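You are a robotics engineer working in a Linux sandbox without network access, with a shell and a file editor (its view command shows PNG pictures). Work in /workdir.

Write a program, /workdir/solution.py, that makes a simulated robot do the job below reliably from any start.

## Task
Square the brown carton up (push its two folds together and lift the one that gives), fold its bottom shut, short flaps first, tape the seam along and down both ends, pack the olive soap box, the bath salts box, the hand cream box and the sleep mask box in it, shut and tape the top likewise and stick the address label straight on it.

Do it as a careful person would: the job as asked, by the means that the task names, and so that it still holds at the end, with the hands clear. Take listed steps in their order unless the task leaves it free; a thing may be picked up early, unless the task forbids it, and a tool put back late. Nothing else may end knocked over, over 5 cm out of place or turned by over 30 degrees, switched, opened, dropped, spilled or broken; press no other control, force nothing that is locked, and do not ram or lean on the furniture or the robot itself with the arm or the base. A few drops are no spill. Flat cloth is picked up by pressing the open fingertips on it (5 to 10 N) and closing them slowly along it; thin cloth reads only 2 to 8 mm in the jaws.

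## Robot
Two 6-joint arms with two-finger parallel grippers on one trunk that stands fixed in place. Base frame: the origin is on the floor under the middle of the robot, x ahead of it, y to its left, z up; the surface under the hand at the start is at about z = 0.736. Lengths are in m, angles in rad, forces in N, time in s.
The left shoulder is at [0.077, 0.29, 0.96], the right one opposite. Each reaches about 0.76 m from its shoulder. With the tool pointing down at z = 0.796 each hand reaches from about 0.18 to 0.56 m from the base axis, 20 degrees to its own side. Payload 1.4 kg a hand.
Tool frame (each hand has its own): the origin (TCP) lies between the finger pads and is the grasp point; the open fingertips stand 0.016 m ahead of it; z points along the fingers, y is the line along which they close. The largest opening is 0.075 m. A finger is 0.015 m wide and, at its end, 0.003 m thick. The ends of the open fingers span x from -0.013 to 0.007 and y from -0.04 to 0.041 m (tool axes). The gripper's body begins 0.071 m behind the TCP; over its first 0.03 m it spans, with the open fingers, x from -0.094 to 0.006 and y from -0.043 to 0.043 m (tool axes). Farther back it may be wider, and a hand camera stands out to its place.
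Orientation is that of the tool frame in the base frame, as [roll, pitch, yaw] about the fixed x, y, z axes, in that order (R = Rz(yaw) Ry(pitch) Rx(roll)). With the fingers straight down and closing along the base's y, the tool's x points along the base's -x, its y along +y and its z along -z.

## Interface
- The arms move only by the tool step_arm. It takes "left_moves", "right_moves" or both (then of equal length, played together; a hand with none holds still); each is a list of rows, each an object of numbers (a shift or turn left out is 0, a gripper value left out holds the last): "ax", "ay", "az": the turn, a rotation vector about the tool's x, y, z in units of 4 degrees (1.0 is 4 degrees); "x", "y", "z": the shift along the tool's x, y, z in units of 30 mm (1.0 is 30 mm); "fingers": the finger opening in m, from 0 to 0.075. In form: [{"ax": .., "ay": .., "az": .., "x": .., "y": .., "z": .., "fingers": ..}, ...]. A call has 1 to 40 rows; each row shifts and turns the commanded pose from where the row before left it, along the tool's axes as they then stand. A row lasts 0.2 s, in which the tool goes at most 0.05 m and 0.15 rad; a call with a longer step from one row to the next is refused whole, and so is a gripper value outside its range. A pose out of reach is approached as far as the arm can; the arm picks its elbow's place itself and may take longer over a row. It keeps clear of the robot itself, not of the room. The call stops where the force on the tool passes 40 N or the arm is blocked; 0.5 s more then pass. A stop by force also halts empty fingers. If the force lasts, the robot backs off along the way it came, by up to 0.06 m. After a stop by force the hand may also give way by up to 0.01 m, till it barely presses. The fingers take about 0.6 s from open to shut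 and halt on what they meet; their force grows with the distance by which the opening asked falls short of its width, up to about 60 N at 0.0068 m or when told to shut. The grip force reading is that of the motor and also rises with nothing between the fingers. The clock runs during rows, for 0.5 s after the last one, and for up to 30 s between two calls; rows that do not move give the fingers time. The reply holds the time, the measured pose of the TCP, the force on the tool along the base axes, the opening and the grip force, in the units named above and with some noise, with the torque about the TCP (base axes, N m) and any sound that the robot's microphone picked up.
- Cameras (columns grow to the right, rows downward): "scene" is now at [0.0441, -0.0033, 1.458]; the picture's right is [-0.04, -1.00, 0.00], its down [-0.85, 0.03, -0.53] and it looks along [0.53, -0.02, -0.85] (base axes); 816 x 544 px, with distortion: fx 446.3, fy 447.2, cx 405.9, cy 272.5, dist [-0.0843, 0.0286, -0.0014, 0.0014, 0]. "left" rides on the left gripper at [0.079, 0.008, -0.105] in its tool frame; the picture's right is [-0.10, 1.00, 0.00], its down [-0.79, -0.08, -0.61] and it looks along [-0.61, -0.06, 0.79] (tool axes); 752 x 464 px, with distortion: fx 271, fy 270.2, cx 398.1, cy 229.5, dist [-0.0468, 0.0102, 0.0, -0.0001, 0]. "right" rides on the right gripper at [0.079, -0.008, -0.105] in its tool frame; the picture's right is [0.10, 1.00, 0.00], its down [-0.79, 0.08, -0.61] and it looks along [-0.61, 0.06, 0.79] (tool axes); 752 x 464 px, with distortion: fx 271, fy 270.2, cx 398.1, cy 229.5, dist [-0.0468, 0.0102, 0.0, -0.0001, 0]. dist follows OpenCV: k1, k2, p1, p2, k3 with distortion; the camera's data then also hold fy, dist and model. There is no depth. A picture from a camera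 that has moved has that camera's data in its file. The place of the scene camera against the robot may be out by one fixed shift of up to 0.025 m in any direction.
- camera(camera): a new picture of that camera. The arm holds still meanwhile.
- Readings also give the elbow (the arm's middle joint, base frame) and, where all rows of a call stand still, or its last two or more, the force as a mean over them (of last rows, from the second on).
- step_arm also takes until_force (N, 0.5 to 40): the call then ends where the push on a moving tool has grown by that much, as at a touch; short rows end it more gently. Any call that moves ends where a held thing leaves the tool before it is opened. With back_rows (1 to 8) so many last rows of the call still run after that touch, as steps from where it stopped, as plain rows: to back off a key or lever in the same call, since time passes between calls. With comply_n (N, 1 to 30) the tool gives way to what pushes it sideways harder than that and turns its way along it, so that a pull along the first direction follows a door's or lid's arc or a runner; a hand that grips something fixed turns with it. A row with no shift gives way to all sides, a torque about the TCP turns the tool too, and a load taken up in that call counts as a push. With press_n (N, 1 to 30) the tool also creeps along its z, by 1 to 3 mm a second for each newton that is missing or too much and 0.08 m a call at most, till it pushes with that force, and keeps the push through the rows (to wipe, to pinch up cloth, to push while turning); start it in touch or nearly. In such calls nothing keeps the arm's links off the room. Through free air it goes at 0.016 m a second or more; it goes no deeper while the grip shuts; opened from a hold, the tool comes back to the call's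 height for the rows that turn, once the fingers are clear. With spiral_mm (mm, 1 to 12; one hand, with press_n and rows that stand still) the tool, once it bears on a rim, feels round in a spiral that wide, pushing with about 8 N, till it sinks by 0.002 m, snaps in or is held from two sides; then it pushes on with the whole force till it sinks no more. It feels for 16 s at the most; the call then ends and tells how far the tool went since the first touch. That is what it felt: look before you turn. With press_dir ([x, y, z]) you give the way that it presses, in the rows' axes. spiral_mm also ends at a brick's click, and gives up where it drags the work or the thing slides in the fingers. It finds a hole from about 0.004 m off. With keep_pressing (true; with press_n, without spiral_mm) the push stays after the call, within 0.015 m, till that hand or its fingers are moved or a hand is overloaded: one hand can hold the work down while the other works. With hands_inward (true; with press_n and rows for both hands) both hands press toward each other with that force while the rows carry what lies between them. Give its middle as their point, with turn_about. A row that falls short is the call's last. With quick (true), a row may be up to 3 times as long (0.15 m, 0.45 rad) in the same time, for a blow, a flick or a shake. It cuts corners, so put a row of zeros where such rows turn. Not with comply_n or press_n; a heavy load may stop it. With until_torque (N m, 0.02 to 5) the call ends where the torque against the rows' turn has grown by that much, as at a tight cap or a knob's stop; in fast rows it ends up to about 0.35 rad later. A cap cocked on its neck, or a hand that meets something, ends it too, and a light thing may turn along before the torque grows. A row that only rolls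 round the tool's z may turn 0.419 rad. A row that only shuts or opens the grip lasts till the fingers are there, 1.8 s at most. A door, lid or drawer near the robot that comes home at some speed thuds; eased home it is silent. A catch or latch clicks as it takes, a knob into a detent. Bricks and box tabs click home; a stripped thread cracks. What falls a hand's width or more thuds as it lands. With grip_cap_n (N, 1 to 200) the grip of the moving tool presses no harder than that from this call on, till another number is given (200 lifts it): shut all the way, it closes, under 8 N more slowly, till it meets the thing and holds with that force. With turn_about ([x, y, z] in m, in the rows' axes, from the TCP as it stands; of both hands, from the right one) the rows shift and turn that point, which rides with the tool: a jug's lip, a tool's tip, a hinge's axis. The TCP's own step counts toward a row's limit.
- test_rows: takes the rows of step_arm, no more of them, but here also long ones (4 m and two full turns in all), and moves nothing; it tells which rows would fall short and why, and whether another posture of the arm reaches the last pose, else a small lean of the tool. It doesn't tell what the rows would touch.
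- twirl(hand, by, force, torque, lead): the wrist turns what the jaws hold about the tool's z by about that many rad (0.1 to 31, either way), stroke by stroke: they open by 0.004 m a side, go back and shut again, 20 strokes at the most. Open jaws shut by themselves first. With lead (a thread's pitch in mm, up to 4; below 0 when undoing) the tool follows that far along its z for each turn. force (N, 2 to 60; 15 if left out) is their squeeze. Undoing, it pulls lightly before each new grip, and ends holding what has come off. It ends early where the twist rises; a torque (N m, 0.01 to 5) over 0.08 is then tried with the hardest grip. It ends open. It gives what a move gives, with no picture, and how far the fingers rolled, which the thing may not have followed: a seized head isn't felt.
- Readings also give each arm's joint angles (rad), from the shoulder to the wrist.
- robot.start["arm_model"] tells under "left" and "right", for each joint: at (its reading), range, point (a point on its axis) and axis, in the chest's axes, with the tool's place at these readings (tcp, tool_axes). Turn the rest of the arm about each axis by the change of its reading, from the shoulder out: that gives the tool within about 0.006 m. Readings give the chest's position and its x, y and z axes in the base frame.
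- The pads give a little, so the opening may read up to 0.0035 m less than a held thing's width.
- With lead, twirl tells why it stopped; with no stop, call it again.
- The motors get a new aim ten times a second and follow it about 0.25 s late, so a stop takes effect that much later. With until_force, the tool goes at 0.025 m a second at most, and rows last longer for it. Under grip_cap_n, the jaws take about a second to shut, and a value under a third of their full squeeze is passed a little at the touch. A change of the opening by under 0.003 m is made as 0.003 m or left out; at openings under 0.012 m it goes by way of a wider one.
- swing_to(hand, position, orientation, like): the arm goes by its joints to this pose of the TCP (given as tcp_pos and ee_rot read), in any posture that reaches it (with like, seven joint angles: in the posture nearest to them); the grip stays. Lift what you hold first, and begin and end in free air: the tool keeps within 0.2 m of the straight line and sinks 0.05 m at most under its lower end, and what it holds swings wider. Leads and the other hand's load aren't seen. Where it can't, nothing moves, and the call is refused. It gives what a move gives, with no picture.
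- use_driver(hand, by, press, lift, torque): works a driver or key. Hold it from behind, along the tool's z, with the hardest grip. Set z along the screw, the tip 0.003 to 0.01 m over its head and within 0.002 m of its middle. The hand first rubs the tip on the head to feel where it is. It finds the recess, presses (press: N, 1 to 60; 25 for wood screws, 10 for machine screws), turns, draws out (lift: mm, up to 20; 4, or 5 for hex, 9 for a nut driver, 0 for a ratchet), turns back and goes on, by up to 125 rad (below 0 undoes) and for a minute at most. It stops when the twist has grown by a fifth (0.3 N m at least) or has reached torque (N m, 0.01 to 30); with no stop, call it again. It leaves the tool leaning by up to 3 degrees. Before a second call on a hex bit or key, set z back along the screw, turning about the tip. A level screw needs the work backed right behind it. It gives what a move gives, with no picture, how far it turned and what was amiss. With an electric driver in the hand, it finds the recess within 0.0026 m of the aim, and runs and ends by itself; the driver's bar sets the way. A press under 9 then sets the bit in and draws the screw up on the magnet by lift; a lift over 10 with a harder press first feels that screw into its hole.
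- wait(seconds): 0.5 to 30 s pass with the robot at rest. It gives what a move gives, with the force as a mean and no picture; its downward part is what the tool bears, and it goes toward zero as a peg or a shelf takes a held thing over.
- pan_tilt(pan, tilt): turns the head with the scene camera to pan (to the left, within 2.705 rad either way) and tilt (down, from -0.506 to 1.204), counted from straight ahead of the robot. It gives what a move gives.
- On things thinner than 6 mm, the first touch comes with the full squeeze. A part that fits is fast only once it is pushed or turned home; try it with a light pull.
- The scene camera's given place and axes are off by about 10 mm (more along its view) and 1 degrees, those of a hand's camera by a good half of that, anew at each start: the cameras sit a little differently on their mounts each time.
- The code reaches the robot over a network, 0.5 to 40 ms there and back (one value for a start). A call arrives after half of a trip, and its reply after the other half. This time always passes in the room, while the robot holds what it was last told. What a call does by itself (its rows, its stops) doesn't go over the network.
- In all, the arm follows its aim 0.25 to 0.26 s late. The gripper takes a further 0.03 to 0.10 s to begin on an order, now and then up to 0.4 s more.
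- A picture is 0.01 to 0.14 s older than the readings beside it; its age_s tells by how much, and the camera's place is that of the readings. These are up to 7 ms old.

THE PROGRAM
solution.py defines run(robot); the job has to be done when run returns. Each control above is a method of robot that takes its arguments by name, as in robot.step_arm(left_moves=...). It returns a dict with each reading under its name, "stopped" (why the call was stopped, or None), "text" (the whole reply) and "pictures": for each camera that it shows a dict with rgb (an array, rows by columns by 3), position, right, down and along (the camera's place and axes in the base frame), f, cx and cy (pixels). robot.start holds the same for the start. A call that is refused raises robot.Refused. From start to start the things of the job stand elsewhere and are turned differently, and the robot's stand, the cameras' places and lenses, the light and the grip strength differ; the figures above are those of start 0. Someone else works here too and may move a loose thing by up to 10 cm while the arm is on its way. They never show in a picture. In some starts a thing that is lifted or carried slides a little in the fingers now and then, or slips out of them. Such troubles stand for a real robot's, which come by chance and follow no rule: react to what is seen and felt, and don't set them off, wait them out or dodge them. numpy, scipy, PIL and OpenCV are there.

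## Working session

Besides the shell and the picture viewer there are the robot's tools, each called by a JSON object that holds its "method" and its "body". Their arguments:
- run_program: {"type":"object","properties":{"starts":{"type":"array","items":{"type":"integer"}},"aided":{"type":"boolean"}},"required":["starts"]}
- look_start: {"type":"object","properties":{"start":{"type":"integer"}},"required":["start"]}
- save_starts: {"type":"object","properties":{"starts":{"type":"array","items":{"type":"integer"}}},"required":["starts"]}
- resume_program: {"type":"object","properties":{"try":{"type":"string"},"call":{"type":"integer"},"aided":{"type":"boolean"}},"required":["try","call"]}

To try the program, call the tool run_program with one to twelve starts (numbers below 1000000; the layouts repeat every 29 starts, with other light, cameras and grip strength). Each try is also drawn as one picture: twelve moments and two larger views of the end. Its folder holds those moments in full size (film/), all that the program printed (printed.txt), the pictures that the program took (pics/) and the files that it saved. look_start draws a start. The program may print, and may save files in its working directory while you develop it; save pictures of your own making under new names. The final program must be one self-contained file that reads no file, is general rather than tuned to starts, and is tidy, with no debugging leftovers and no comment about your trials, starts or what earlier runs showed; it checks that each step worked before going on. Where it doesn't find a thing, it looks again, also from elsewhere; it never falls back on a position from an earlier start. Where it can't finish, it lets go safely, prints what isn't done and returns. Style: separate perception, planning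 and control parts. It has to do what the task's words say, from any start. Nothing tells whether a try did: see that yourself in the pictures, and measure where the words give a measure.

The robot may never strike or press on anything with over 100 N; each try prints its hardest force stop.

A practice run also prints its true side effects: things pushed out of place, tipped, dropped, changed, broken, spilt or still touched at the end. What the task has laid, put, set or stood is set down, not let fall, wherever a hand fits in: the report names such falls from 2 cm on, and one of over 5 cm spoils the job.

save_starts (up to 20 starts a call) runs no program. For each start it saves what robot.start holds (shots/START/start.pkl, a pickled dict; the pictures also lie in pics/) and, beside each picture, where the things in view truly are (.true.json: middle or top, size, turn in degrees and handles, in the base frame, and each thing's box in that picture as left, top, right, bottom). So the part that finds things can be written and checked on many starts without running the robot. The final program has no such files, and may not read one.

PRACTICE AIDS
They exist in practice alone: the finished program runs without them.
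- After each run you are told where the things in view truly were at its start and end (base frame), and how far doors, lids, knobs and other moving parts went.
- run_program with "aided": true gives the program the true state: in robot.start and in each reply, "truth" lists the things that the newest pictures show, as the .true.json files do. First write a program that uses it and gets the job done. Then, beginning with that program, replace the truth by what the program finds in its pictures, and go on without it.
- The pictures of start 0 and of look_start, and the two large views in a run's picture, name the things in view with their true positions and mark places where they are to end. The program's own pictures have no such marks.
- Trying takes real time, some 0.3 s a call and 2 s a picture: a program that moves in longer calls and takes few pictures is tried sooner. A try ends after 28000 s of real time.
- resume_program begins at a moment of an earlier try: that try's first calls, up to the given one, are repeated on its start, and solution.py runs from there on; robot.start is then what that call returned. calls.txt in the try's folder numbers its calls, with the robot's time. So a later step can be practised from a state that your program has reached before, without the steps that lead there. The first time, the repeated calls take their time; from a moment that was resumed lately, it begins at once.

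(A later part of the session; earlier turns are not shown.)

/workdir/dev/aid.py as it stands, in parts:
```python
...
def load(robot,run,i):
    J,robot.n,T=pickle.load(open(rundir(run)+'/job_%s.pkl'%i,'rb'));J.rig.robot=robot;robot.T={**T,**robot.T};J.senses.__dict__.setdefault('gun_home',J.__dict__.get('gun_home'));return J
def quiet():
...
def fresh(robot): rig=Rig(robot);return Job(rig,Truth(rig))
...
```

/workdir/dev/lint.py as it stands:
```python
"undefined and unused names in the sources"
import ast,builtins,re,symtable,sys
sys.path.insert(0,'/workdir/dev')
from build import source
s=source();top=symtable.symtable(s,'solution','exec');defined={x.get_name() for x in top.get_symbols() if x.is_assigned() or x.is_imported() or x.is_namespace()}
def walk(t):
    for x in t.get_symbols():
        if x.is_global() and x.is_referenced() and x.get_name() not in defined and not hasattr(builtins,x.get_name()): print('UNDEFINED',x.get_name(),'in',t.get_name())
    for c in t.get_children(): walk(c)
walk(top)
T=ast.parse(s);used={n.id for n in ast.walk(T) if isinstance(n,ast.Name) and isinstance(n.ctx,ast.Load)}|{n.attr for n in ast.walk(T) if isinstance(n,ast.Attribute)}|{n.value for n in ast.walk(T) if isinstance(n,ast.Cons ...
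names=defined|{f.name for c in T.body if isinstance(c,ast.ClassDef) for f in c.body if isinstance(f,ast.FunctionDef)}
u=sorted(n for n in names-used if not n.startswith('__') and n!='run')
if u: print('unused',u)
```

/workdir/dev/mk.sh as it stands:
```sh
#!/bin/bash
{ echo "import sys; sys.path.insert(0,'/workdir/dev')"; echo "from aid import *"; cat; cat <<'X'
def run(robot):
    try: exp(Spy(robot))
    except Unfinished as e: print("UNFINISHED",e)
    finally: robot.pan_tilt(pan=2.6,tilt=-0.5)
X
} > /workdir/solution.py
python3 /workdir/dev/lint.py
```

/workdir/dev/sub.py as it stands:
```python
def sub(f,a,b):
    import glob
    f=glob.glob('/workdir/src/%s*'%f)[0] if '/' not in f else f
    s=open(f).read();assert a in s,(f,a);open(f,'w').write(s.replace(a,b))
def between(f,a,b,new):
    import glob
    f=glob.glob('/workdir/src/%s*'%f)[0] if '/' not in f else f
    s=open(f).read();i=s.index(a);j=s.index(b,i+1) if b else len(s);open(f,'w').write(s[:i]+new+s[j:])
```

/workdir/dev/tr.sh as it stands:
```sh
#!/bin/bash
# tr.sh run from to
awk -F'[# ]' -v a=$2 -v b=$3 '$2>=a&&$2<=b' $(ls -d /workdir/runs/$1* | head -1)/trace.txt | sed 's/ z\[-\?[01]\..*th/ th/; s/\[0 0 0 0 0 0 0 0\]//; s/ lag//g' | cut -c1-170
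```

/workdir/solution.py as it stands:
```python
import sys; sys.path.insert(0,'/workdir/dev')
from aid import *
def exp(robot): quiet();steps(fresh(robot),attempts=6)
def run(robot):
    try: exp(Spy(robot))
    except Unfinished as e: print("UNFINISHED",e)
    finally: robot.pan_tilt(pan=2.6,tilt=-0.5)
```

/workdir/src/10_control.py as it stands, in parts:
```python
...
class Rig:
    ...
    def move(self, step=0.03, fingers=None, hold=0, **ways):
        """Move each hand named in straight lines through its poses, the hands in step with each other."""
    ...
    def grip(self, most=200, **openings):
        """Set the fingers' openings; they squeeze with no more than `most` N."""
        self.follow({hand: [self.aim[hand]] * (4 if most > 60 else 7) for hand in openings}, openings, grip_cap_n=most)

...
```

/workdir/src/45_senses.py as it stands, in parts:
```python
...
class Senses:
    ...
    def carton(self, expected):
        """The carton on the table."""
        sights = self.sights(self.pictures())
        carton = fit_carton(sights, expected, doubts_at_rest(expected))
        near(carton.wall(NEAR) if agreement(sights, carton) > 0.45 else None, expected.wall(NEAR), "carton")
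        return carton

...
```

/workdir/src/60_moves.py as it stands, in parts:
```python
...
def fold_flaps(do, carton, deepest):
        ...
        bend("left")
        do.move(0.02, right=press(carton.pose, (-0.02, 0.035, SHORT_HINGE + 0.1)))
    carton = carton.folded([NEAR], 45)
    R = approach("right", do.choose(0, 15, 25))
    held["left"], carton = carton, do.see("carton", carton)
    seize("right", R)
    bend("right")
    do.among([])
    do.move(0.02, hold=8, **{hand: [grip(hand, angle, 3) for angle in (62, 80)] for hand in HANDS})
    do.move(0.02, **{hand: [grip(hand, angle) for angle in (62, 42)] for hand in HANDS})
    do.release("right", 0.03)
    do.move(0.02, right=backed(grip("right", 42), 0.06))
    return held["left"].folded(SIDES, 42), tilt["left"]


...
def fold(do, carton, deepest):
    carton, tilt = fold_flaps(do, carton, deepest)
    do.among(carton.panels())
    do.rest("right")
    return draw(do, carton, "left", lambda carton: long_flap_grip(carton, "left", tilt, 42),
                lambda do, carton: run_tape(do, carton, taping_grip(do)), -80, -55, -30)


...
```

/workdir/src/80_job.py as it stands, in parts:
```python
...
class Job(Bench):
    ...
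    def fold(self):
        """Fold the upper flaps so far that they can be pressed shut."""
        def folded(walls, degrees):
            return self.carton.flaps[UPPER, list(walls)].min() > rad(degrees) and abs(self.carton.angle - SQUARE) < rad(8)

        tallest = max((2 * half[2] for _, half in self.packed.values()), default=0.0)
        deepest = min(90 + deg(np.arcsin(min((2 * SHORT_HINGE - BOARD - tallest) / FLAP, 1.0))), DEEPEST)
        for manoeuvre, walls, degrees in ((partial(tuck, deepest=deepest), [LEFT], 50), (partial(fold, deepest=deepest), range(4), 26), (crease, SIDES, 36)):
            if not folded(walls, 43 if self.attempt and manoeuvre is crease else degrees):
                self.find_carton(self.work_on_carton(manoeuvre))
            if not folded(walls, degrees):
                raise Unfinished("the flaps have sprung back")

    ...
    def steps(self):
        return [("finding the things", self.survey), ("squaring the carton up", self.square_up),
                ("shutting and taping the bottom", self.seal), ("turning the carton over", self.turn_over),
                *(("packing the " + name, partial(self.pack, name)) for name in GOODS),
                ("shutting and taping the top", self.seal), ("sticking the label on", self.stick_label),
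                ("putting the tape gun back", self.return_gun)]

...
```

```bash
cd /workdir && python3 - <<'E'
import sys; sys.path.insert(0,'/workdir/dev')
from sub import *
sub('60','do.move(0.02, hold=8, **{hand: [grip(hand, angle, 3) for angle in (62, 80)] for hand in HANDS})','do.move(0.02, hold=50, **{hand: [grip(hand, angle, 3) for angle in (62, 80)] for hand in HANDS})     # the creases set with time')
E
bash dev/tr.sh 108_start147 660 668 | cut -c1-170
bash dev/mk.sh <<E
def exp(robot):
    J=load(robot,'108_start147','c636');J.fold();print(deg(J.carton.flaps).round())
E
```

```text
#660 seize:289 r[2 0 3] P[-1 -1 0] w40.0 C[461 -125 793] y-87 th88 [90 0 90 90 0 89 43 84]
#661 seize:290 r[-5 1 2] P[1 0 0] w3.0 C[468 -124 793] y-86 th88 [90 0 90 90 11 88 42 85]
#662 bend:293 r[0 -3 4] P[2 2 -3] w2.6 C[462 -125 793] y-88 th89 [90 0 90 90 44 87 43 87]
#663 fold_flaps:328 l[2 2 10] P[0 -2 -6] w3.2 r[2 -3 6] P[2 1 -2] w2.8 C[465 -125 793] y-88 th89 [90 0 90 90 77 89 70 89]
#664 fold_flaps:329 l[2 4 -1] P[0 -2 -1] w2.8 r[-1 -2 4] P[1 1 -1] w2.4 C[463 -124 793] y-88 th89 [90 0 90 90 42 87 41 87]
#665 fold_flaps:330 r[0 0 2] P[1 0 0] w32.4 C[463 -124 793] y-88 th89 [90 0 90 90 40 87 41 87]
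#666 fold_flaps:331 r[3 -2 2] P[0 0 0] w32.4 C[463 -124 793] y-88 th89 [90 0 90 90 40 87 41 87]
#667 fold:352 r[0 0 -1] P[0 0 0] w0.0 C[463 -124 793] y-88 th89 [90 0 90 90 40 87 41 87]
#668 draw:342 l[-8 -3 0] P[1 0 0] w2.6 C[506 -174 793] y-56 th89 [90 0 90 90 40 87 42 87]
```

{"method": "resume_program", "body": {"try": "108_start147", "call": 636, "aided": true}}

```text
start 147: the program ran to its end; ended at 1289 s after 40 calls; force stops 0; side effects: none; picture: runs/109_start147/film.png
truly, at the start (base frame, m): brown carton middle [0.534, -0.117, 0.742], turned -97.0 degrees; olive soap box middle [0.438, 0.153, 0.756], turned 140.0 degrees; brown carton inside top [0.489, -0.112, 0.824], turned -97.0 degrees; bath salts box middle [0.462, 0.265, 0.761], turned -42.0 degrees; hand cream box middle [0.529, 0.102, 0.756], turned -77.0 degrees; sleep mask box middle [0.625, 0.31, 0.754], turned -54.0 degrees; address label middle [0.644, 0.173, 0.816], turned -111.0 degrees; brown carton front bottom flap middle [0.443, -0.106, 0.742], turned to 0.0 degrees (shut 90.0, open 0.0); brown carton left bottom flap middle [0.451, -0.077, 0.749], turned to 0.0 degrees (shut 90.0, open 0.0); brown carton back bottom flap middle [0.423, -0.265, 0.752], turned to 0.0 degrees (shut 90.0, open 0.0); brown carton right bottom flap middle [0.423, -0.295, 0.745], turned to -0.0 degrees (shut 90.0, open 0.0); brown carton left wall middle [0.537, -0.087, 0.749], turned to 2.0 degrees (shut 90.0, open 0.0); brown carton back wall middle [0.514, -0.276, 0.752], turned to 178.0 degrees (shut 90.0, open 0.0); twine spool middle [0.523, 0.396, 0.783], turned -86.0 degrees; brown carton left top flap middle [0.624, -0.098, 0.749], turned to 0.0 degrees (shut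 90.0, open 0.0); brown carton front top flap middle [0.624, -0.129, 0.742], turned to 0.0 degrees (shut 90.0, open 0.0)
truly, at the end (base frame, m): brown carton middle [0.569, -0.129, 0.793], turned -57.0 degrees; address label middle [0.644, 0.173, 0.816], turned -111.0 degrees; red tape gun middle [0.462, -0.582, 0.769], turned 37.0 degrees; brown carton back top flap middle [0.457, -0.207, 0.874], turned to 42.0 degrees (shut 90.0, open 0.0); brown carton back wall middle [0.434, -0.222, 0.793], turned to 90.9 degrees (shut 90.0, open 0.0); brown carton right top flap middle [0.54, -0.235, 0.842], turned to 87.3 degrees (shut 90.0, open 0.0); brown carton right wall middle [0.563, -0.269, 0.793], turned to 89.1 degrees (shut 90.0, open 0.0); note pad middle [0.588, -0.672, 0.747], turned -94.0 degrees
truly, parts that move: brown carton front bottom flap turns from 90 (shut) to 0 (open) degrees: 0 at the start, -3.1 to 90.3 on the way, 89.9 at the end; brown carton left bottom flap turns from 90 (shut) to 0 (open) degrees: 0 at the start, -38.1 to 129.6 on the way, 89.7 at the end; brown carton back bottom flap turns from 90 (shut) to 0 (open) degrees: 0 at the start, -1.4 to 90.3 on the way, 89.9 at the end; brown carton right bottom flap turns from 90 (shut) to 0 (open) degrees: -0 at the start, -5.4 to 131.9 on the way, 89.7 at the end; brown carton left wall turns from 90 (shut) to 0 (open) degrees: 2 at the start, 2 to 130 on the way, 89.1 at the end; brown carton back wall turns from 90 (shut) to 0 (open) degrees: 178 at the start, 50 to 178 on the way, 90.9 at the end; brown carton left top flap turns from 90 (shut) to 0 (open) degrees: 0 at the start, -0.6 to 134.5 on the way, 87.3 at the end; brown carton front top flap turns from 90 (shut) to 0 (open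) degrees: 0 at the start, -0.6 to 81.6 on the way, 42 at the end
> #636 fold (0.52 -0.17 -53) 
[[41. 86. 43. 85.]
 [89. 90. 89. 89.]]
```

```bash
cd /workdir && python3 - <<'E'
import sys; sys.path.insert(0,'/workdir/dev')
from sub import *
sub('80','(crease, SIDES, 36)):\n            if not folded(walls, 43 if self.attempt and manoeuvre is crease else degrees):','(crease, SIDES, 38)):\n            if not folded(walls, degrees + 5 * (manoeuvre is crease and self.attempt > 0)):')
E
timeout 500 python3 dev/dry.py "[8,0]" 1 2 | cut -c1-200; bash dev/mk.sh <<E
def exp(robot): quiet();steps(fresh(robot),attempts=6)
E
```

```text
0 ok sim 321 cpu 27 move_gun*1
8 ok sim 324 cpu 122 move_gun*1
    open_up(0.45 -0.26 -73) -1 lift_and_shear:151 l.self, 4 lift_and_shear:169 l.reach [0s]
    stand_up(0.40 -0.18 -99) -2 fold_flaps:328 l.J5, -1 lift_and_shear:151 l.self [79s]
```

{"method": "run_program", "body": {"starts": [182,145,146,149,151,152,125,127,128,130,131,132], "aided": true}}

```text
start 182: the program ran to its end; ended at 1351 s after 684 calls; force stops 0; side effects: none; picture: runs/110_start182/film.png
truly, at the start (base frame, m): brown carton middle [0.426, -0.206, 0.742], turned -73.0 degrees; olive soap box middle [0.433, 0.027, 0.755], turned 14.0 degrees; brown carton inside top [0.383, -0.219, 0.824], turned -73.0 degrees; bath salts box middle [0.295, -0.012, 0.76], turned -39.0 degrees; hand cream box middle [0.298, 0.099, 0.755], turned 53.0 degrees; sleep mask box middle [0.481, 0.177, 0.753], turned -131.0 degrees; address label middle [0.584, 0.041, 0.816], turned -110.0 degrees; brown carton left bottom flap middle [0.334, -0.202, 0.749], turned to 0.0 degrees (shut 90.0, open 0.0); brown carton front bottom flap middle [0.339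, -0.232, 0.742], turned to 0.0 degrees (shut 90.0, open 0.0); brown carton left wall middle [0.417, -0.177, 0.749], turned to 2.0 degrees (shut 90.0, open 0.0); twine spool middle [0.392, 0.285, 0.781], turned -88.0 degrees; brown carton left top flap middle [0.501, -0.152, 0.749], turned to 0.0 degrees (shut 90.0, open 0.0); brown carton back bottom flap middle [0.385, -0.385, 0.752], turned to 0.0 degrees (shut 90.0, open 0.0); brown carton front top flap middle [0.513, -0.179, 0.742], turned to 0.0 degrees (shut 90.0, open 0.0); brown carton back wall middle [0.472, -0.359, 0.752], turned to 178.0 degrees (shut 90.0, open 0.0); label feeder middle [0.608, 0.032, 0.778], turned -110.0 degrees
truly, at the end (base frame, m): brown carton middle [0.512, -0.107, 0.793], turned -60.0 degrees; address label middle [0.415, -0.162, 0.845], turned -149.0 degrees; red tape gun middle [0.507, -0.549, 0.769], turned -7.0 degrees; brown carton right top flap middle [0.476, -0.21, 0.84], turned to 90.0 degrees (shut 90.0, open 0.0); brown carton right wall middle [0.496, -0.245, 0.793], turned to 89.1 degrees (shut 90.0, open 0.0); brown carton back top flap middle [0.406, -0.169, 0.843], turned to 90.2 degrees (shut 90.0, open 0.0); brown carton back wall middle [0.37, -0.189, 0.793], turned to 90.9 degrees (shut 90.0, open 0.0); note pad middle [0.412, -0.785, 0.746], turned -96.0 degrees
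truly, parts that move: brown carton left bottom flap turns from 90 (shut) to 0 (open) degrees: 0 at the start, -46.2 to 130.3 on the way, 89.7 at the end; brown carton front bottom flap turns from 90 (shut) to 0 (open) degrees: 0 at the start, -3.9 to 90.3 on the way, 90 at the end; brown carton left wall turns from 90 (shut) to 0 (open) degrees: 2 at the start, 2 to 135 on the way, 89.1 at the end; brown carton left top flap turns from 90 (shut) to 0 (open) degrees: 0 at the start, -2.2 to 124.3 on the way, 89.9 at the end; brown carton back bottom flap turns from 90 (shut) to 0 (open) degrees: 0 at the start, -1.1 to 90.3 on the way, 90 at the end; brown carton front top flap turns from 90 (shut) to 0 (open) degrees: 0 at the start, 0 to 90.3 on the way, 90.2 at the end; brown carton back wall turns from 90 (shut) to 0 (open) degrees: 178 at the start, 45 to 178 on the way, 90.9 at the end; brown carton back top flap turns from 90 (shut) to 0 (open) degrees: 0 at the start, -2.5 to 90.3 on the way, 90.2 at the end

start 145: the program ran to its end; ended at 1520 s after 815 calls; force stops 1, the hardest at 43 N; side effects: none; picture: runs/110_start145/film.png
truly, at the start (base frame, m): brown carton middle [0.432, -0.17, 0.738], turned -104.0 degrees; olive soap box middle [0.35, 0.076, 0.752], turned 108.0 degrees; brown carton inside top [0.389, -0.159, 0.82], turned -104.0 degrees; bath salts box middle [0.347, 0.195, 0.757], turned -50.0 degrees; hand cream box middle [0.48, 0.068, 0.752], turned -93.0 degrees; sleep mask box middle [0.474, 0.229, 0.75], turned -176.0 degrees; address label middle [0.607, 0.041, 0.811], turned -107.0 degrees; brown carton left bottom flap middle [0.355, -0.119, 0.745], turned to 0.0 degrees (shut 90.0, open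 0.0); brown carton front bottom flap middle [0.343, -0.148, 0.738], turned to 0.0 degrees (shut 90.0, open 0.0); brown carton left wall middle [0.439, -0.14, 0.745], turned to 2.0 degrees (shut 90.0, open 0.0); brown carton back bottom flap middle [0.305, -0.303, 0.747], turned to 0.0 degrees (shut 90.0, open 0.0); brown carton left top flap middle [0.524, -0.161, 0.745], turned to 0.0 degrees (shut 90.0, open 0.0); brown carton back wall middle [0.394, -0.325, 0.747], turned to 178.0 degrees (shut 90.0, open 0.0); brown carton front top flap middle [0.521, -0.192, 0.738], turned to 0.0 degrees (shut 90.0, open 0.0); brown carton back top flap middle [0.482, -0.347, 0.747], turned to 0.0 degrees (shut 90.0, open 0.0); twine spool middle [0.457, 0.327, 0.778], turned -95.0 degrees
truly, at the end (base frame, m): brown carton middle [0.486, -0.127, 0.788], turned -60.0 degrees; address label middle [0.387, -0.186, 0.841], turned -148.0 degrees; red tape gun middle [0.458, -0.531, 0.765], turned 14.0 degrees; brown carton right top flap middle [0.451, -0.231, 0.835], turned to 89.9 degrees (shut 90.0, open 0.0); note pad middle [0.351, -0.738, 0.742], turned -103.0 degrees; brown carton right wall middle [0.472, -0.266, 0.789], turned to 89.4 degrees (shut 90.0, open 0.0); brown carton back top flap middle [0.38, -0.19, 0.839], turned to 90.2 degrees (shut 90.0, open 0.0); brown carton back wall middle [0.345, -0.211, 0.789], turned to 90.6 degrees (shut 90.0, open 0.0); brown carton front top flap middle [0.45, -0.148, 0.839], turned to 90.2 degrees (shut 90.0, open 0.0); toilet roll middle [0.579, -0.768, 0.784], turned -65.0 degrees
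truly, parts that move: brown carton left bottom flap turns from 90 (shut) to 0 (open) degrees: 0 at the start, -39 to 131.4 on the way, 89.7 at the end; brown carton front bottom flap turns from 90 (shut) to 0 (open) degrees: 0 at the start, -3.2 to 90.3 on the way, 90 at the end; brown carton left wall turns from 90 (shut) to 0 (open) degrees: 2 at the start, 2 to 132.9 on the way, 89.4 at the end; brown carton back bottom flap turns from 90 (shut) to 0 (open) degrees: 0 at the start, -1.4 to 90.3 on the way, 90 at the end; brown carton left top flap turns from 90 (shut) to 0 (open) degrees: 0 at the start, -1.5 to 119.8 on the way, 89.9 at the end; brown carton back wall turns from 90 (shut) to 0 (open) degrees: 178 at the start, 47.1 to 178 on the way, 90.6 at the end; brown carton front top flap turns from 90 (shut) to 0 (open) degrees: 0 at the start, -3.3 to 90.3 on the way, 90.2 at the end; brown carton back top flap turns from 90 (shut) to 0 (open) degrees: 0 at the start, -2.7 to 90.3 on the way, 90.2 at the end
Trouble with packing the olive soap box: the right hand has slipped or is caught.
Trouble with packing the olive soap box: an arm was stopped: stopped in row 7 (right hand): the held thing left the tool; the comm

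start 146: the program ran to its end; ended at 1340 s after 727 calls; force stops 0; side effects: none; picture: runs/110_start146/film.png
truly, at the start (base frame, m): brown carton middle [0.458, -0.155, 0.733], turned -73.0 degrees; olive soap box middle [0.402, 0.045, 0.746], turned -75.0 degrees; brown carton inside top [0.415, -0.168, 0.815], turned -73.0 degrees; bath salts box middle [0.312, 0.086, 0.75], turned -59.0 degrees; hand cream box middle [0.317, 0.202, 0.746], turned 105.0 degrees; sleep mask box middle [0.444, 0.127, 0.744], turned -176.0 degrees; address label middle [0.562, 0.077, 0.807], turned -121.0 degrees; brown carton left bottom flap middle [0.365, -0.152, 0.74], turned to 0.0 degrees (shut 90.0, open 0.0); brown carton front bottom flap middle [0.37, -0.182, 0.733], turned to 0.0 degrees (shut 90.0, open 0.0); brown carton back bottom flap middle [0.417, -0.335, 0.743], turned to 0.0 degrees (shut 90.0, open 0.0); brown carton left wall middle [0.449, -0.127, 0.74], turned to 2.0 degrees (shut 90.0, open 0.0); twine spool middle [0.411, 0.301, 0.776], turned -89.0 degrees; brown carton back wall middle [0.504, -0.308, 0.743], turned to 178.0 degrees (shut 90.0, open 0.0); label feeder middle [0.584, 0.064, 0.769], turned -121.0 degrees; brown carton left top flap middle [0.533, -0.101, 0.74], turned to 0.0 degrees (shut 90.0, open 0.0); brown carton front top flap middle [0.545, -0.129, 0.733], turned to 0.0 degrees (shut 90.0, open 0.0)
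truly, at the end (base frame, m): brown carton middle [0.491, -0.126, 0.784], turned -61.0 degrees; address label middle [0.389, -0.182, 0.836], turned -149.0 degrees; red tape gun middle [0.516, -0.509, 0.761], turned 28.0 degrees; brown carton right top flap middle [0.455, -0.228, 0.831], turned to 90.0 degrees (shut 90.0, open 0.0); brown carton right wall middle [0.474, -0.263, 0.784], turned to 89.8 degrees (shut 90.0, open 0.0); brown carton back top flap middle [0.384, -0.186, 0.834], turned to 90.2 degrees (shut 90.0, open 0.0); brown carton back wall middle [0.348, -0.206, 0.784], turned to 90.2 degrees (shut 90.0, open 0.0); note pad middle [0.414, -0.769, 0.738], turned -97.0 degrees; brown carton front top flap middle [0.455, -0.146, 0.834], turned to 90.2 degrees (shut 90.0, open 0.0)
truly, parts that move: brown carton left bottom flap turns from 90 (shut) to 0 (open) degrees: 0 at the start, -44.2 to 124.9 on the way, 89.7 at the end; brown carton front bottom flap turns from 90 (shut) to 0 (open) degrees: 0 at the start, -3.2 to 90.3 on the way, 89.9 at the end; brown carton back bottom flap turns from 90 (shut) to 0 (open) degrees: 0 at the start, -1.9 to 90.3 on the way, 90 at the end; brown carton left wall turns from 90 (shut) to 0 (open) degrees: 2 at the start, 2 to 135 on the way, 89.8 at the end; brown carton back wall turns from 90 (shut) to 0 (open) degrees: 178 at the start, 45 to 178 on the way, 90.2 at the end; brown carton left top flap turns from 90 (shut) to 0 (open) degrees: 0 at the start, -0.4 to 125.4 on the way, 90 at the end; brown carton front top flap turns from 90 (shut) to 0 (open) degrees: 0 at the start, -0.1 to 90.3 on the way, 90.2 at the end; brown carton back top flap turns from 90 (shut) to 0 (open) degrees: 0 at the start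, -2.8 to 90.3 on the way, 90.2 at the end

start 149: the program ran to its end; ended at 1407 s after 764 calls; force stops 0; side effects: none; picture: runs/110_start149/film.png
truly, at the start (base frame, m): brown carton middle [0.474, -0.181, 0.741], turned -88.0 degrees; olive soap box middle [0.349, -0.011, 0.755], turned 148.0 degrees; brown carton inside top [0.429, -0.182, 0.822], turned -88.0 degrees; bath salts box middle [0.313, 0.107, 0.76], turned 126.0 degrees; hand cream box middle [0.467, 0.001, 0.755], turned -37.0 degrees; sleep mask box middle [0.471, 0.157, 0.753], turned 58.0 degrees; address label middle [0.582, 0.032, 0.814], turned -88.0 degrees; brown carton left bottom flap middle [0.385, -0.154, 0.747], turned to 0.0 degrees (shut 90.0, open 0.0); twine spool middle [0.439, 0.278, 0.78], turned -88.0 degrees; brown carton front bottom flap middle [0.382, -0.184, 0.741], turned to 0.0 degrees (shut 90.0, open 0.0); brown carton left wall middle [0.473, -0.151, 0.747], turned to 2.0 degrees (shut 90.0, open 0.0); brown carton back bottom flap middle [0.387, -0.344, 0.75], turned to 0.0 degrees (shut 90.0, open 0.0); label feeder middle [0.608, 0.033, 0.776], turned -88.0 degrees; brown carton back wall middle [0.479, -0.341, 0.75], turned to 178.0 degrees (shut 90.0, open 0.0); brown carton left top flap middle [0.56, -0.148, 0.747], turned to 0.0 degrees (shut 90.0, open 0.0); brown carton front top flap middle [0.565, -0.178, 0.741], turned to 0.0 degrees (shut 90.0, open 0.0)
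truly, at the end (base frame, m): brown carton middle [0.462, -0.193, 0.791], turned -81.0 degrees; address label middle [0.347, -0.212, 0.844], turned -171.0 degrees; brown carton right top flap middle [0.392, -0.277, 0.838], turned to 89.9 degrees (shut 90.0, open 0.0); brown carton right wall middle [0.398, -0.317, 0.791], turned to 89.1 degrees (shut 90.0, open 0.0); red tape gun middle [0.51, -0.564, 0.768], turned 7.0 degrees; brown carton back top flap middle [0.341, -0.214, 0.842], turned to 90.2 degrees (shut 90.0, open 0.0); brown carton front top flap middle [0.422, -0.199, 0.842], turned to 90.2 degrees (shut 90.0, open 0.0); brown carton back wall middle [0.301, -0.22, 0.791], turned to 90.9 degrees (shut 90.0, open 0.0); brown carton left top flap middle [0.371, -0.136, 0.838], turned to 89.9 degrees (shut 90.0, open 0.0); note pad middle [0.463, -0.792, 0.745], turned -96.0 degrees; twine spool middle [0.439, 0.278, 0.78], turned -88.0 degrees
truly, parts that move: brown carton left bottom flap turns from 90 (shut) to 0 (open) degrees: 0 at the start, -40 to 126.6 on the way, 89.7 at the end; brown carton front bottom flap turns from 90 (shut) to 0 (open) degrees: 0 at the start, -3 to 90.3 on the way, 90 at the end; brown carton left wall turns from 90 (shut) to 0 (open) degrees: 2 at the start, 2 to 135 on the way, 89.1 at the end; brown carton back bottom flap turns from 90 (shut) to 0 (open) degrees: 0 at the start, -1.6 to 90.3 on the way, 90 at the end; brown carton back wall turns from 90 (shut) to 0 (open) degrees: 178 at the start, 45 to 178 on the way, 90.9 at the end; brown carton left top flap turns from 90 (shut) to 0 (open) degrees: 0 at the start, -3.4 to 126.7 on the way, 89.9 at the end; brown carton front top flap turns from 90 (shut)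 to 0 (open) degrees: 0 at the start, 0 to 90.3 on the way, 90.2 at the end; brown carton back top flap turns from 90 (shut) to 0 (open) degrees: 0 at the start, -2.9 to 90.3 on the way, 90.2 at the end
Trouble with packing the olive soap box: the olive soap box is not where it was.

start 151: the program ran to its end; ended at 1359 s after 720 calls; force stops 0; side effects: none; picture: runs/110_start151/film.png
truly, at the start (base frame, m): brown carton middle [0.443, -0.179, 0.744], turned -72.0 degrees; olive soap box middle [0.492, 0.085, 0.756], turned -105.0 degrees; bath salts box middle [0.337, 0.239, 0.761], turned -109.0 degrees; hand cream box middle [0.563, 0.266, 0.756], turned -83.0 degrees; sleep mask box middle [0.467, 0.19, 0.754], turned -73.0 degrees; address label middle [0.65, 0.01, 0.817], turned -68.0 degrees; twine spool middle [0.447, 0.334, 0.789], turned -89.0 degrees; brown carton left bottom flap middle [0.351, -0.178, 0.751], turned to 0.0 degrees (shut 90.0, open 0.0); brown carton front bottom flap middle [0.357, -0.207, 0.744], turned to 0.0 degrees (shut 90.0, open 0.0); brown carton left wall middle [0.434, -0.15, 0.751], turned to 2.0 degrees (shut 90.0, open 0.0); brown carton left top flap middle [0.517, -0.123, 0.751], turned to 0.0 degrees (shut 90.0, open 0.0); brown carton front top flap middle [0.53, -0.151, 0.744], turned to 0.0 degrees (shut 90.0, open 0.0); brown carton back bottom flap middle [0.406, -0.359, 0.753], turned to 0.0 degrees (shut 90.0, open 0.0); brown carton back wall middle [0.493, -0.331, 0.753], turned to 178.0 degrees (shut 90.0, open 0.0)
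truly, at the end (base frame, m): brown carton middle [0.483, -0.126, 0.794], turned -58.0 degrees; address label middle [0.386, -0.185, 0.847], turned -148.0 degrees; brown carton right top flap middle [0.451, -0.23, 0.841], turned to 90.0 degrees (shut 90.0, open 0.0); brown carton right wall middle [0.473, -0.265, 0.794], turned to 89.3 degrees (shut 90.0, open 0.0); brown carton back top flap middle [0.379, -0.192, 0.845], turned to 90.2 degrees (shut 90.0, open 0.0); brown carton back wall middle [0.344, -0.214, 0.795], turned to 90.7 degrees (shut 90.0, open 0.0); red tape gun middle [0.587, -0.501, 0.771], turned 9.0 degrees; note pad middle [0.464, -0.736, 0.748], turned -97.0 degrees; brown carton front top flap middle [0.448, -0.147, 0.845], turned to 90.2 degrees (shut 90.0, open 0.0); brown carton left top flap middle [0.376, -0.109, 0.841], turned to 90.0 degrees (shut 90.0, open 0.0)
truly, parts that move: brown carton left bottom flap turns from 90 (shut) to 0 (open) degrees: 0 at the start, -41.4 to 132.4 on the way, 89.7 at the end; brown carton front bottom flap turns from 90 (shut) to 0 (open) degrees: 0 at the start, -3.1 to 90.3 on the way, 90 at the end; brown carton left wall turns from 90 (shut) to 0 (open) degrees: 2 at the start, 2 to 132.9 on the way, 89.3 at the end; brown carton left top flap turns from 90 (shut) to 0 (open) degrees: 0 at the start, -1.4 to 124.4 on the way, 90 at the end; brown carton front top flap turns from 90 (shut) to 0 (open) degrees: 0 at the start, -5.5 to 90.3 on the way, 90.2 at the end; brown carton back bottom flap turns from 90 (shut) to 0 (open) degrees: 0 at the start, -1.8 to 90.3 on the way, 90 at the end; brown carton back wall turns from 90 (shut) to 0 (open) degrees: 178 at the start, 47.1 to 178 on the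 way, 90.7 at the end; brown carton back top flap turns from 90 (shut) to 0 (open) degrees: 0 at the start, -2.9 to 90.3 on the way, 90.2 at the end

start 152: the program ran to its end; ended at 1377 s after 710 calls; force stops 0; side effects: none; picture: runs/110_start152/film.png
truly, at the start (base frame, m): brown carton middle [0.39, -0.135, 0.744], turned -87.0 degrees; olive soap box middle [0.34, 0.112, 0.756], turned 162.0 degrees; brown carton inside top [0.345, -0.138, 0.826], turned -87.0 degrees; bath salts box middle [0.647, 0.137, 0.761], turned -68.0 degrees; hand cream box middle [0.493, 0.272, 0.756], turned 65.0 degrees; sleep mask box middle [0.347, 0.201, 0.754], turned -9.0 degrees; address label middle [0.444, 0.111, 0.817], turned -92.0 degrees; brown carton left wall middle [0.388, -0.105, 0.751], turned to 2.0 degrees (shut 90.0, open 0.0); brown carton left bottom flap middle [0.301, -0.11, 0.751], turned to 0.0 degrees (shut 90.0, open 0.0); brown carton front bottom flap middle [0.299, -0.14, 0.744], turned to 0.0 degrees (shut 90.0, open 0.0); label feeder middle [0.47, 0.11, 0.78], turned -92.0 degrees; brown carton back wall middle [0.398, -0.295, 0.754], turned to 178.0 degrees (shut 90.0, open 0.0); brown carton back bottom flap middle [0.306, -0.3, 0.754], turned to 0.0 degrees (shut 90.0, open 0.0); brown carton left top flap middle [0.476, -0.101, 0.751], turned to 0.0 degrees (shut 90.0, open 0.0); brown carton front top flap middle [0.481, -0.131, 0.744], turned to 0.0 degrees (shut 90.0, open 0.0); twine spool middle [0.428, 0.365, 0.784], turned -88.0 degrees
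truly, at the end (base frame, m): brown carton middle [0.494, -0.107, 0.795], turned -56.0 degrees; address label middle [0.402, -0.172, 0.847], turned -145.0 degrees; red tape gun middle [0.54, -0.469, 0.771], turned 28.0 degrees; note pad middle [0.453, -0.704, 0.748], turned -96.0 degrees; brown carton right top flap middle [0.467, -0.213, 0.841], turned to 90.0 degrees (shut 90.0, open 0.0); brown carton back top flap middle [0.394, -0.178, 0.845], turned to 90.2 degrees (shut 90.0, open 0.0); brown carton right wall middle [0.49, -0.246, 0.795], turned to 89.1 degrees (shut 90.0, open 0.0); brown carton back wall middle [0.36, -0.2, 0.795], turned to 90.9 degrees (shut 90.0, open 0.0); brown carton front top flap middle [0.46, -0.129, 0.845], turned to 90.2 degrees (shut 90.0, open 0.0)
truly, parts that move: brown carton left wall turns from 90 (shut) to 0 (open) degrees: 2 at the start, 2 to 135 on the way, 89.1 at the end; brown carton left bottom flap turns from 90 (shut) to 0 (open) degrees: 0 at the start, -37.4 to 129.9 on the way, 89.7 at the end; brown carton front bottom flap turns from 90 (shut) to 0 (open) degrees: 0 at the start, -3.8 to 90.3 on the way, 90 at the end; brown carton back wall turns from 90 (shut) to 0 (open) degrees: 178 at the start, 45 to 178 on the way, 90.9 at the end; brown carton back bottom flap turns from 90 (shut) to 0 (open) degrees: 0 at the start, -1.2 to 90.3 on the way, 90 at the end; brown carton left top flap turns from 90 (shut) to 0 (open) degrees: 0 at the start, -1.9 to 131.5 on the way, 90 at the end; brown carton front top flap turns from 90 (shut) to 0 (open) degrees: 0 at the start, -0.1 to 90.3 on the way, 90.2 at the end; brown carton back top flap turns from 90 (shut) to 0 (open) degrees: 0 at the start, -3 to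 90.3 on the way, 90.2 at the end

start 125: the program ran to its end; ended at 1360 s after 723 calls; force stops 0; side effects: none; picture: runs/110_start125/film.png
truly, at the start (base frame, m): brown carton middle [0.384, -0.274, 0.75], turned 0.0 degrees; olive soap box middle [0.365, -0.052, 0.763], turned 88.0 degrees; brown carton inside top [0.384, -0.319, 0.832], turned 0.0 degrees; bath salts box middle [0.329, 0.107, 0.768], turned -108.0 degrees; hand cream box middle [0.44, -0.069, 0.763], turned 71.0 degrees; sleep mask box middle [0.442, 0.129, 0.761], turned -167.0 degrees; address label middle [0.563, -0.021, 0.824], turned -71.0 degrees; twine spool middle [0.421, 0.229, 0.791], turned -93.0 degrees; brown carton left wall middle [0.354, -0.274, 0.757], turned to 2.0 degrees (shut 90.0, open 0.0); brown carton left top flap middle [0.354, -0.187, 0.757], turned to 0.0 degrees (shut 90.0, open 0.0); brown carton left bottom flap middle [0.354, -0.362, 0.757], turned to 0.0 degrees (shut 90.0, open 0.0); brown carton front top flap middle [0.384, -0.183, 0.75], turned to 0.0 degrees (shut 90.0, open 0.0); brown carton front bottom flap middle [0.384, -0.365, 0.75], turned to 0.0 degrees (shut 90.0, open 0.0); brown carton back wall middle [0.544, -0.274, 0.76], turned to 178.0 degrees (shut 90.0, open 0.0); brown carton back top flap middle [0.544, -0.183, 0.76], turned to 0.0 degrees (shut 90.0, open 0.0); brown carton back bottom flap middle [0.544, -0.365, 0.76], turned to 0.0 degrees (shut 90.0, open 0.0)
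truly, at the end (base frame, m): brown carton middle [0.452, -0.218, 0.801], turned -95.0 degrees; olive soap box middle [0.359, -0.045, 0.763], turned -162.0 degrees; bath salts box middle [0.329, 0.107, 0.768], turned -108.0 degrees; hand cream box middle [0.38, 0.051, 0.763], turned 47.0 degrees; sleep mask box middle [0.442, 0.129, 0.761], turned -167.0 degrees; address label middle [0.563, -0.021, 0.824], turned -71.0 degrees; brown carton left top flap middle [0.38, -0.1, 0.888], turned to -0.1 degrees (shut 90.0, open 0.0); brown carton left wall middle [0.38, -0.1, 0.801], turned to 88.8 degrees (shut 90.0, open 0.0); brown carton front top flap middle [0.451, -0.217, 0.892], turned to 1.0 degrees (shut 90.0, open 0.0); brown carton back top flap middle [0.289, -0.206, 0.892], turned to 0.4 degrees (shut 90.0, open 0.0); brown carton back wall middle [0.289, -0.206, 0.801], turned to 91.2 degrees (shut 90.0, open 0.0); brown carton front bottom flap middle [0.411, -0.214, 0.75], turned to 90.2 degrees (shut 90.0, open 0.0); brown carton back bottom flap middle [0.329, -0.209, 0.75], turned to 90.2 degrees (shut 90.0, open 0.0); label feeder middle [0.588, -0.013, 0.786], turned -71.0 degrees; brown carton right bottom flap middle [0.363, -0.282, 0.754], turned to 89.9 degrees (shut 90.0, open 0.0); twine spool middle [0.421, 0.229, 0.791], turned -93.0 degrees
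truly, parts that move: brown carton left wall turns from 90 (shut) to 0 (open) degrees: 2 at the start, 2 to 133 on the way, 88.8 at the end; brown carton left top flap turns from 90 (shut) to 0 (open) degrees: 0 at the start, -0.3 to 0 on the way, -0.1 at the end; brown carton left bottom flap turns from 90 (shut) to 0 (open) degrees: 0 at the start, -44.1 to 130.4 on the way, 89.9 at the end; brown carton front top flap turns from 90 (shut) to 0 (open) degrees: 0 at the start, -0.2 to 1.9 on the way, 1 at the end; brown carton front bottom flap turns from 90 (shut) to 0 (open) degrees: 0 at the start, -3.7 to 90.3 on the way, 90.2 at the end; brown carton back wall turns from 90 (shut) to 0 (open) degrees: 178 at the start, 47 to 178 on the way, 91.2 at the end; brown carton back top flap turns from 90 (shut) to 0 (open) degrees: 0 at the start, 0 to 1.1 on the way, 0.4 at the end; brown carton back bottom flap turns from 90 (shut) to 0 (open) degrees: 0 at the start, -1.4 to 90.3 on the way, 90.2 at the end
Trouble with packing the olive soap box: the carton is not to be seen.
Trouble with packing the olive soap box: the carton is not to be seen.
Trouble with packing the olive soap box: the carton is not to be seen.
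Trouble with packing the olive soap box: the carton is not to be seen.
Trouble with packing the olive soap box: the carton is not to be seen.
Trouble with packing the olive soap box: the carton is not to be seen.

start 127: the program ran to its end; ended at 1366 s after 722 calls; force stops 0; side effects: none; picture: runs/110_start127/film.png
truly, at the start (base frame, m): brown carton middle [0.532, -0.187, 0.738], turned -96.0 degrees; olive soap box middle [0.569, 0.157, 0.75], turned 138.0 degrees; brown carton inside top [0.487, -0.183, 0.819], turned -96.0 degrees; bath salts box middle [0.434, 0.136, 0.755], turned 27.0 degrees; hand cream box middle [0.615, -0.007, 0.75], turned -149.0 degrees; sleep mask box middle [0.412, 0.272, 0.748], turned -115.0 degrees; address label middle [0.661, 0.119, 0.811], turned -88.0 degrees; brown carton front bottom flap middle [0.441, -0.178, 0.738], turned to 0.0 degrees (shut 90.0, open 0.0); brown carton left bottom flap middle [0.448, -0.148, 0.744], turned to 0.0 degrees (shut 90.0, open 0.0); brown carton back bottom flap middle [0.425, -0.337, 0.747], turned to 0.0 degrees (shut 90.0, open 0.0); twine spool middle [0.529, 0.314, 0.782], turned -89.0 degrees; brown carton left wall middle [0.535, -0.157, 0.744], turned to 2.0 degrees (shut 90.0, open 0.0); brown carton back wall middle [0.516, -0.346, 0.747], turned to 178.0 degrees (shut 90.0, open 0.0); brown carton left top flap middle [0.622, -0.166, 0.744], turned to 0.0 degrees (shut 90.0, open 0.0); brown carton front top flap middle [0.623, -0.196, 0.738], turned to 0.0 degrees (shut 90.0, open 0.0); brown carton back top flap middle [0.606, -0.355, 0.747], turned to 0.0 degrees (shut 90.0, open 0.0)
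truly, at the end (base frame, m): brown carton middle [0.546, -0.125, 0.788], turned -57.0 degrees; address label middle [0.445, -0.188, 0.841], turned -148.0 degrees; brown carton right top flap middle [0.516, -0.23, 0.835], turned to 90.0 degrees (shut 90.0, open 0.0); brown carton back top flap middle [0.443, -0.193, 0.839], turned to 90.3 degrees (shut 90.0, open 0.0); brown carton back wall middle [0.409, -0.216, 0.788], turned to 90.6 degrees (shut 90.0, open 0.0); brown carton right wall middle [0.539, -0.264, 0.788], turned to 89.4 degrees (shut 90.0, open 0.0); red tape gun middle [0.645, -0.529, 0.765], turned 26.0 degrees; note pad middle [0.539, -0.756, 0.742], turned -97.0 degrees
truly, parts that move: brown carton front bottom flap turns from 90 (shut) to 0 (open) degrees: 0 at the start, -2.9 to 90.3 on the way, 90 at the end; brown carton left bottom flap turns from 90 (shut) to 0 (open) degrees: 0 at the start, -43.1 to 134.1 on the way, 89.7 at the end; brown carton back bottom flap turns from 90 (shut) to 0 (open) degrees: 0 at the start, -1.4 to 90.3 on the way, 90 at the end; brown carton left wall turns from 90 (shut) to 0 (open) degrees: 2 at the start, 2 to 129.8 on the way, 89.4 at the end; brown carton back wall turns from 90 (shut) to 0 (open) degrees: 178 at the start, 50.2 to 178 on the way, 90.6 at the end; brown carton left top flap turns from 90 (shut) to 0 (open) degrees: 0 at the start, -0.8 to 134 on the way, 90 at the end; brown carton front top flap turns from 90 (shut) to 0 (open) degrees: 0 at the start, -0.1 to 90.3 on the way, 90.2 at the end; brown carton back top flap turns from 90 (shut) to 0 (open) degrees: 0 at the start, -2.9 to 90.3 on the way, 90.3 at the end

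start 128: the program ran to its end; ended at 1923 s after 970 calls; force stops 1, the hardest at 80 N; side effects: none; picture: runs/110_start128/film.png
truly, at the start (base frame, m): brown carton middle [0.518, -0.205, 0.743], turned -80.0 degrees; olive soap box middle [0.456, 0.074, 0.755], turned -109.0 degrees; brown carton inside top [0.474, -0.213, 0.825], turned -80.0 degrees; bath salts box middle [0.54, 0.114, 0.76], turned -69.0 degrees; hand cream box middle [0.59, -0.002, 0.755], turned 124.0 degrees; sleep mask box middle [0.748, 0.125, 0.754], turned 137.0 degrees; address label middle [0.729, -0.009, 0.816], turned -117.0 degrees; brown carton left bottom flap middle [0.427, -0.191, 0.75], turned to 0.0 degrees (shut 90.0, open 0.0); brown carton front bottom flap middle [0.428, -0.221, 0.743], turned to 0.0 degrees (shut 90.0, open 0.0); brown carton left wall middle [0.513, -0.175, 0.75], turned to 2.0 degrees (shut 90.0, open 0.0); brown carton back bottom flap middle [0.457, -0.379, 0.752], turned to 0.0 degrees (shut 90.0, open 0.0); twine spool middle [0.573, 0.273, 0.786], turned -94.0 degrees; brown carton left top flap middle [0.599, -0.16, 0.75], turned to 0.0 degrees (shut 90.0, open 0.0); brown carton back wall middle [0.547, -0.362, 0.752], turned to 178.0 degrees (shut 90.0, open 0.0); brown carton front top flap middle [0.608, -0.189, 0.743], turned to 0.0 degrees (shut 90.0, open 0.0)
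truly, at the end (base frame, m): brown carton middle [0.555, -0.119, 0.794], turned -62.0 degrees; address label middle [0.456, -0.173, 0.846], turned -152.0 degrees; red tape gun middle [0.57, -0.57, 0.77], turned -17.0 degrees; brown carton right top flap middle [0.516, -0.221, 0.84], turned to 90.0 degrees (shut 90.0, open 0.0); brown carton back top flap middle [0.447, -0.178, 0.844], turned to 90.3 degrees (shut 90.0, open 0.0); brown carton right wall middle [0.535, -0.257, 0.794], turned to 89.2 degrees (shut 90.0, open 0.0); brown carton back wall middle [0.411, -0.197, 0.794], turned to 90.8 degrees (shut 90.0, open 0.0); note pad middle [0.487, -0.794, 0.747], turned -102.0 degrees
truly, parts that move: brown carton left bottom flap turns from 90 (shut) to 0 (open) degrees: 0 at the start, -38.1 to 123.7 on the way, 89.7 at the end; brown carton front bottom flap turns from 90 (shut) to 0 (open) degrees: 0 at the start, -3.3 to 90.3 on the way, 90 at the end; brown carton left wall turns from 90 (shut) to 0 (open) degrees: 2 at the start, 2 to 135 on the way, 89.2 at the end; brown carton back bottom flap turns from 90 (shut) to 0 (open) degrees: 0 at the start, -1.4 to 90.3 on the way, 90 at the end; brown carton left top flap turns from 90 (shut) to 0 (open) degrees: 0 at the start, -0.5 to 132.4 on the way, 90 at the end; brown carton back wall turns from 90 (shut) to 0 (open) degrees: 178 at the start, 45 to 178 on the way, 90.8 at the end; brown carton front top flap turns from 90 (shut) to 0 (open) degrees: 0 at the start, -1.5 to 90.3 on the way, 90.2 at the end; brown carton back top flap turns from 90 (shut) to 0 (open) degrees: 0 at the start, -2.7 to 90.3 on the way, 90.3 at the end
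Trouble with shutting and taping the bottom: an arm was stopped: stopped in row 3 (right hand): the force on the tool passed its l
Trouble with packing the sleep mask box: the arms have no room for it.
Trouble with packing the sleep mask box: the arms have no room for it.
Trouble with packing the sleep mask box: the work has moved out of reach.

start 130: the program ran to its end; ended at 1229 s after 684 calls; force stops 0; side effects: none; picture: runs/110_start130/film.png
truly, at the start (base frame, m): brown carton middle [0.415, -0.134, 0.743], turned -92.0 degrees; olive soap box middle [0.365, 0.076, 0.757], turned 79.0 degrees; brown carton inside top [0.371, -0.133, 0.824], turned -92.0 degrees; bath salts box middle [0.437, 0.221, 0.763], turned 77.0 degrees; hand cream box middle [0.474, 0.082, 0.757], turned 60.0 degrees; sleep mask box middle [0.337, 0.209, 0.755], turned 159.0 degrees; address label middle [0.608, 0.067, 0.816], turned -90.0 degrees; brown carton left bottom flap middle [0.329, -0.101, 0.749], turned to 0.0 degrees (shut 90.0, open 0.0); twine spool middle [0.407, 0.321, 0.786], turned -87.0 degrees; brown carton front bottom flap middle [0.324, -0.131, 0.743], turned to 0.0 degrees (shut 90.0, open 0.0); brown carton back bottom flap middle [0.318, -0.291, 0.752], turned to 0.0 degrees (shut 90.0, open 0.0); brown carton left wall middle [0.416, -0.104, 0.749], turned to 2.0 degrees (shut 90.0, open 0.0); brown carton back wall middle [0.409, -0.294, 0.752], turned to 178.0 degrees (shut 90.0, open 0.0); brown carton left top flap middle [0.504, -0.108, 0.749], turned to 0.0 degrees (shut 90.0, open 0.0); brown carton front top flap middle [0.507, -0.138, 0.743], turned to 0.0 degrees (shut 90.0, open 0.0); brown carton back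 top flap middle [0.5, -0.298, 0.752], turned to 0.0 degrees (shut 90.0, open 0.0)
truly, at the end (base frame, m): brown carton middle [0.497, -0.132, 0.793], turned -60.0 degrees; address label middle [0.399, -0.192, 0.846], turned -149.0 degrees; red tape gun middle [0.476, -0.516, 0.77], turned 9.0 degrees; brown carton right top flap middle [0.461, -0.236, 0.84], turned to 89.9 degrees (shut 90.0, open 0.0); brown carton right wall middle [0.482, -0.271, 0.793], turned to 89.2 degrees (shut 90.0, open 0.0); brown carton back top flap middle [0.391, -0.195, 0.844], turned to 90.2 degrees (shut 90.0, open 0.0); brown carton back wall middle [0.356, -0.215, 0.793], turned to 90.8 degrees (shut 90.0, open 0.0); note pad middle [0.462, -0.748, 0.747], turned -95.0 degrees; brown carton front top flap middle [0.461, -0.152, 0.844], turned to 90.2 degrees (shut 90.0, open 0.0)
truly, parts that move: brown carton left bottom flap turns from 90 (shut) to 0 (open) degrees: 0 at the start, -42.4 to 131.9 on the way, 89.7 at the end; brown carton front bottom flap turns from 90 (shut) to 0 (open) degrees: 0 at the start, -2.8 to 90.3 on the way, 90 at the end; brown carton back bottom flap turns from 90 (shut) to 0 (open) degrees: 0 at the start, -1.4 to 90.3 on the way, 90 at the end; brown carton left wall turns from 90 (shut) to 0 (open) degrees: 2 at the start, 2 to 135 on the way, 89.2 at the end; brown carton back wall turns from 90 (shut) to 0 (open) degrees: 178 at the start, 45 to 178 on the way, 90.8 at the end; brown carton left top flap turns from 90 (shut) to 0 (open) degrees: 0 at the start, -1.9 to 132.5 on the way, 89.9 at the end; brown carton front top flap turns from 90 (shut) to 0 (open) degrees: 0 at the start, -2.8 to 90.3 on the way, 90.2 at the end; brown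 carton back top flap turns from 90 (shut) to 0 (open) degrees: 0 at the start, -2.3 to 90.3 on the way, 90.2 at the end

start 131: the program ran to its end; ended at 1471 s after 788 calls; force stops 0; side effects: none; picture: runs/110_start131/film.png
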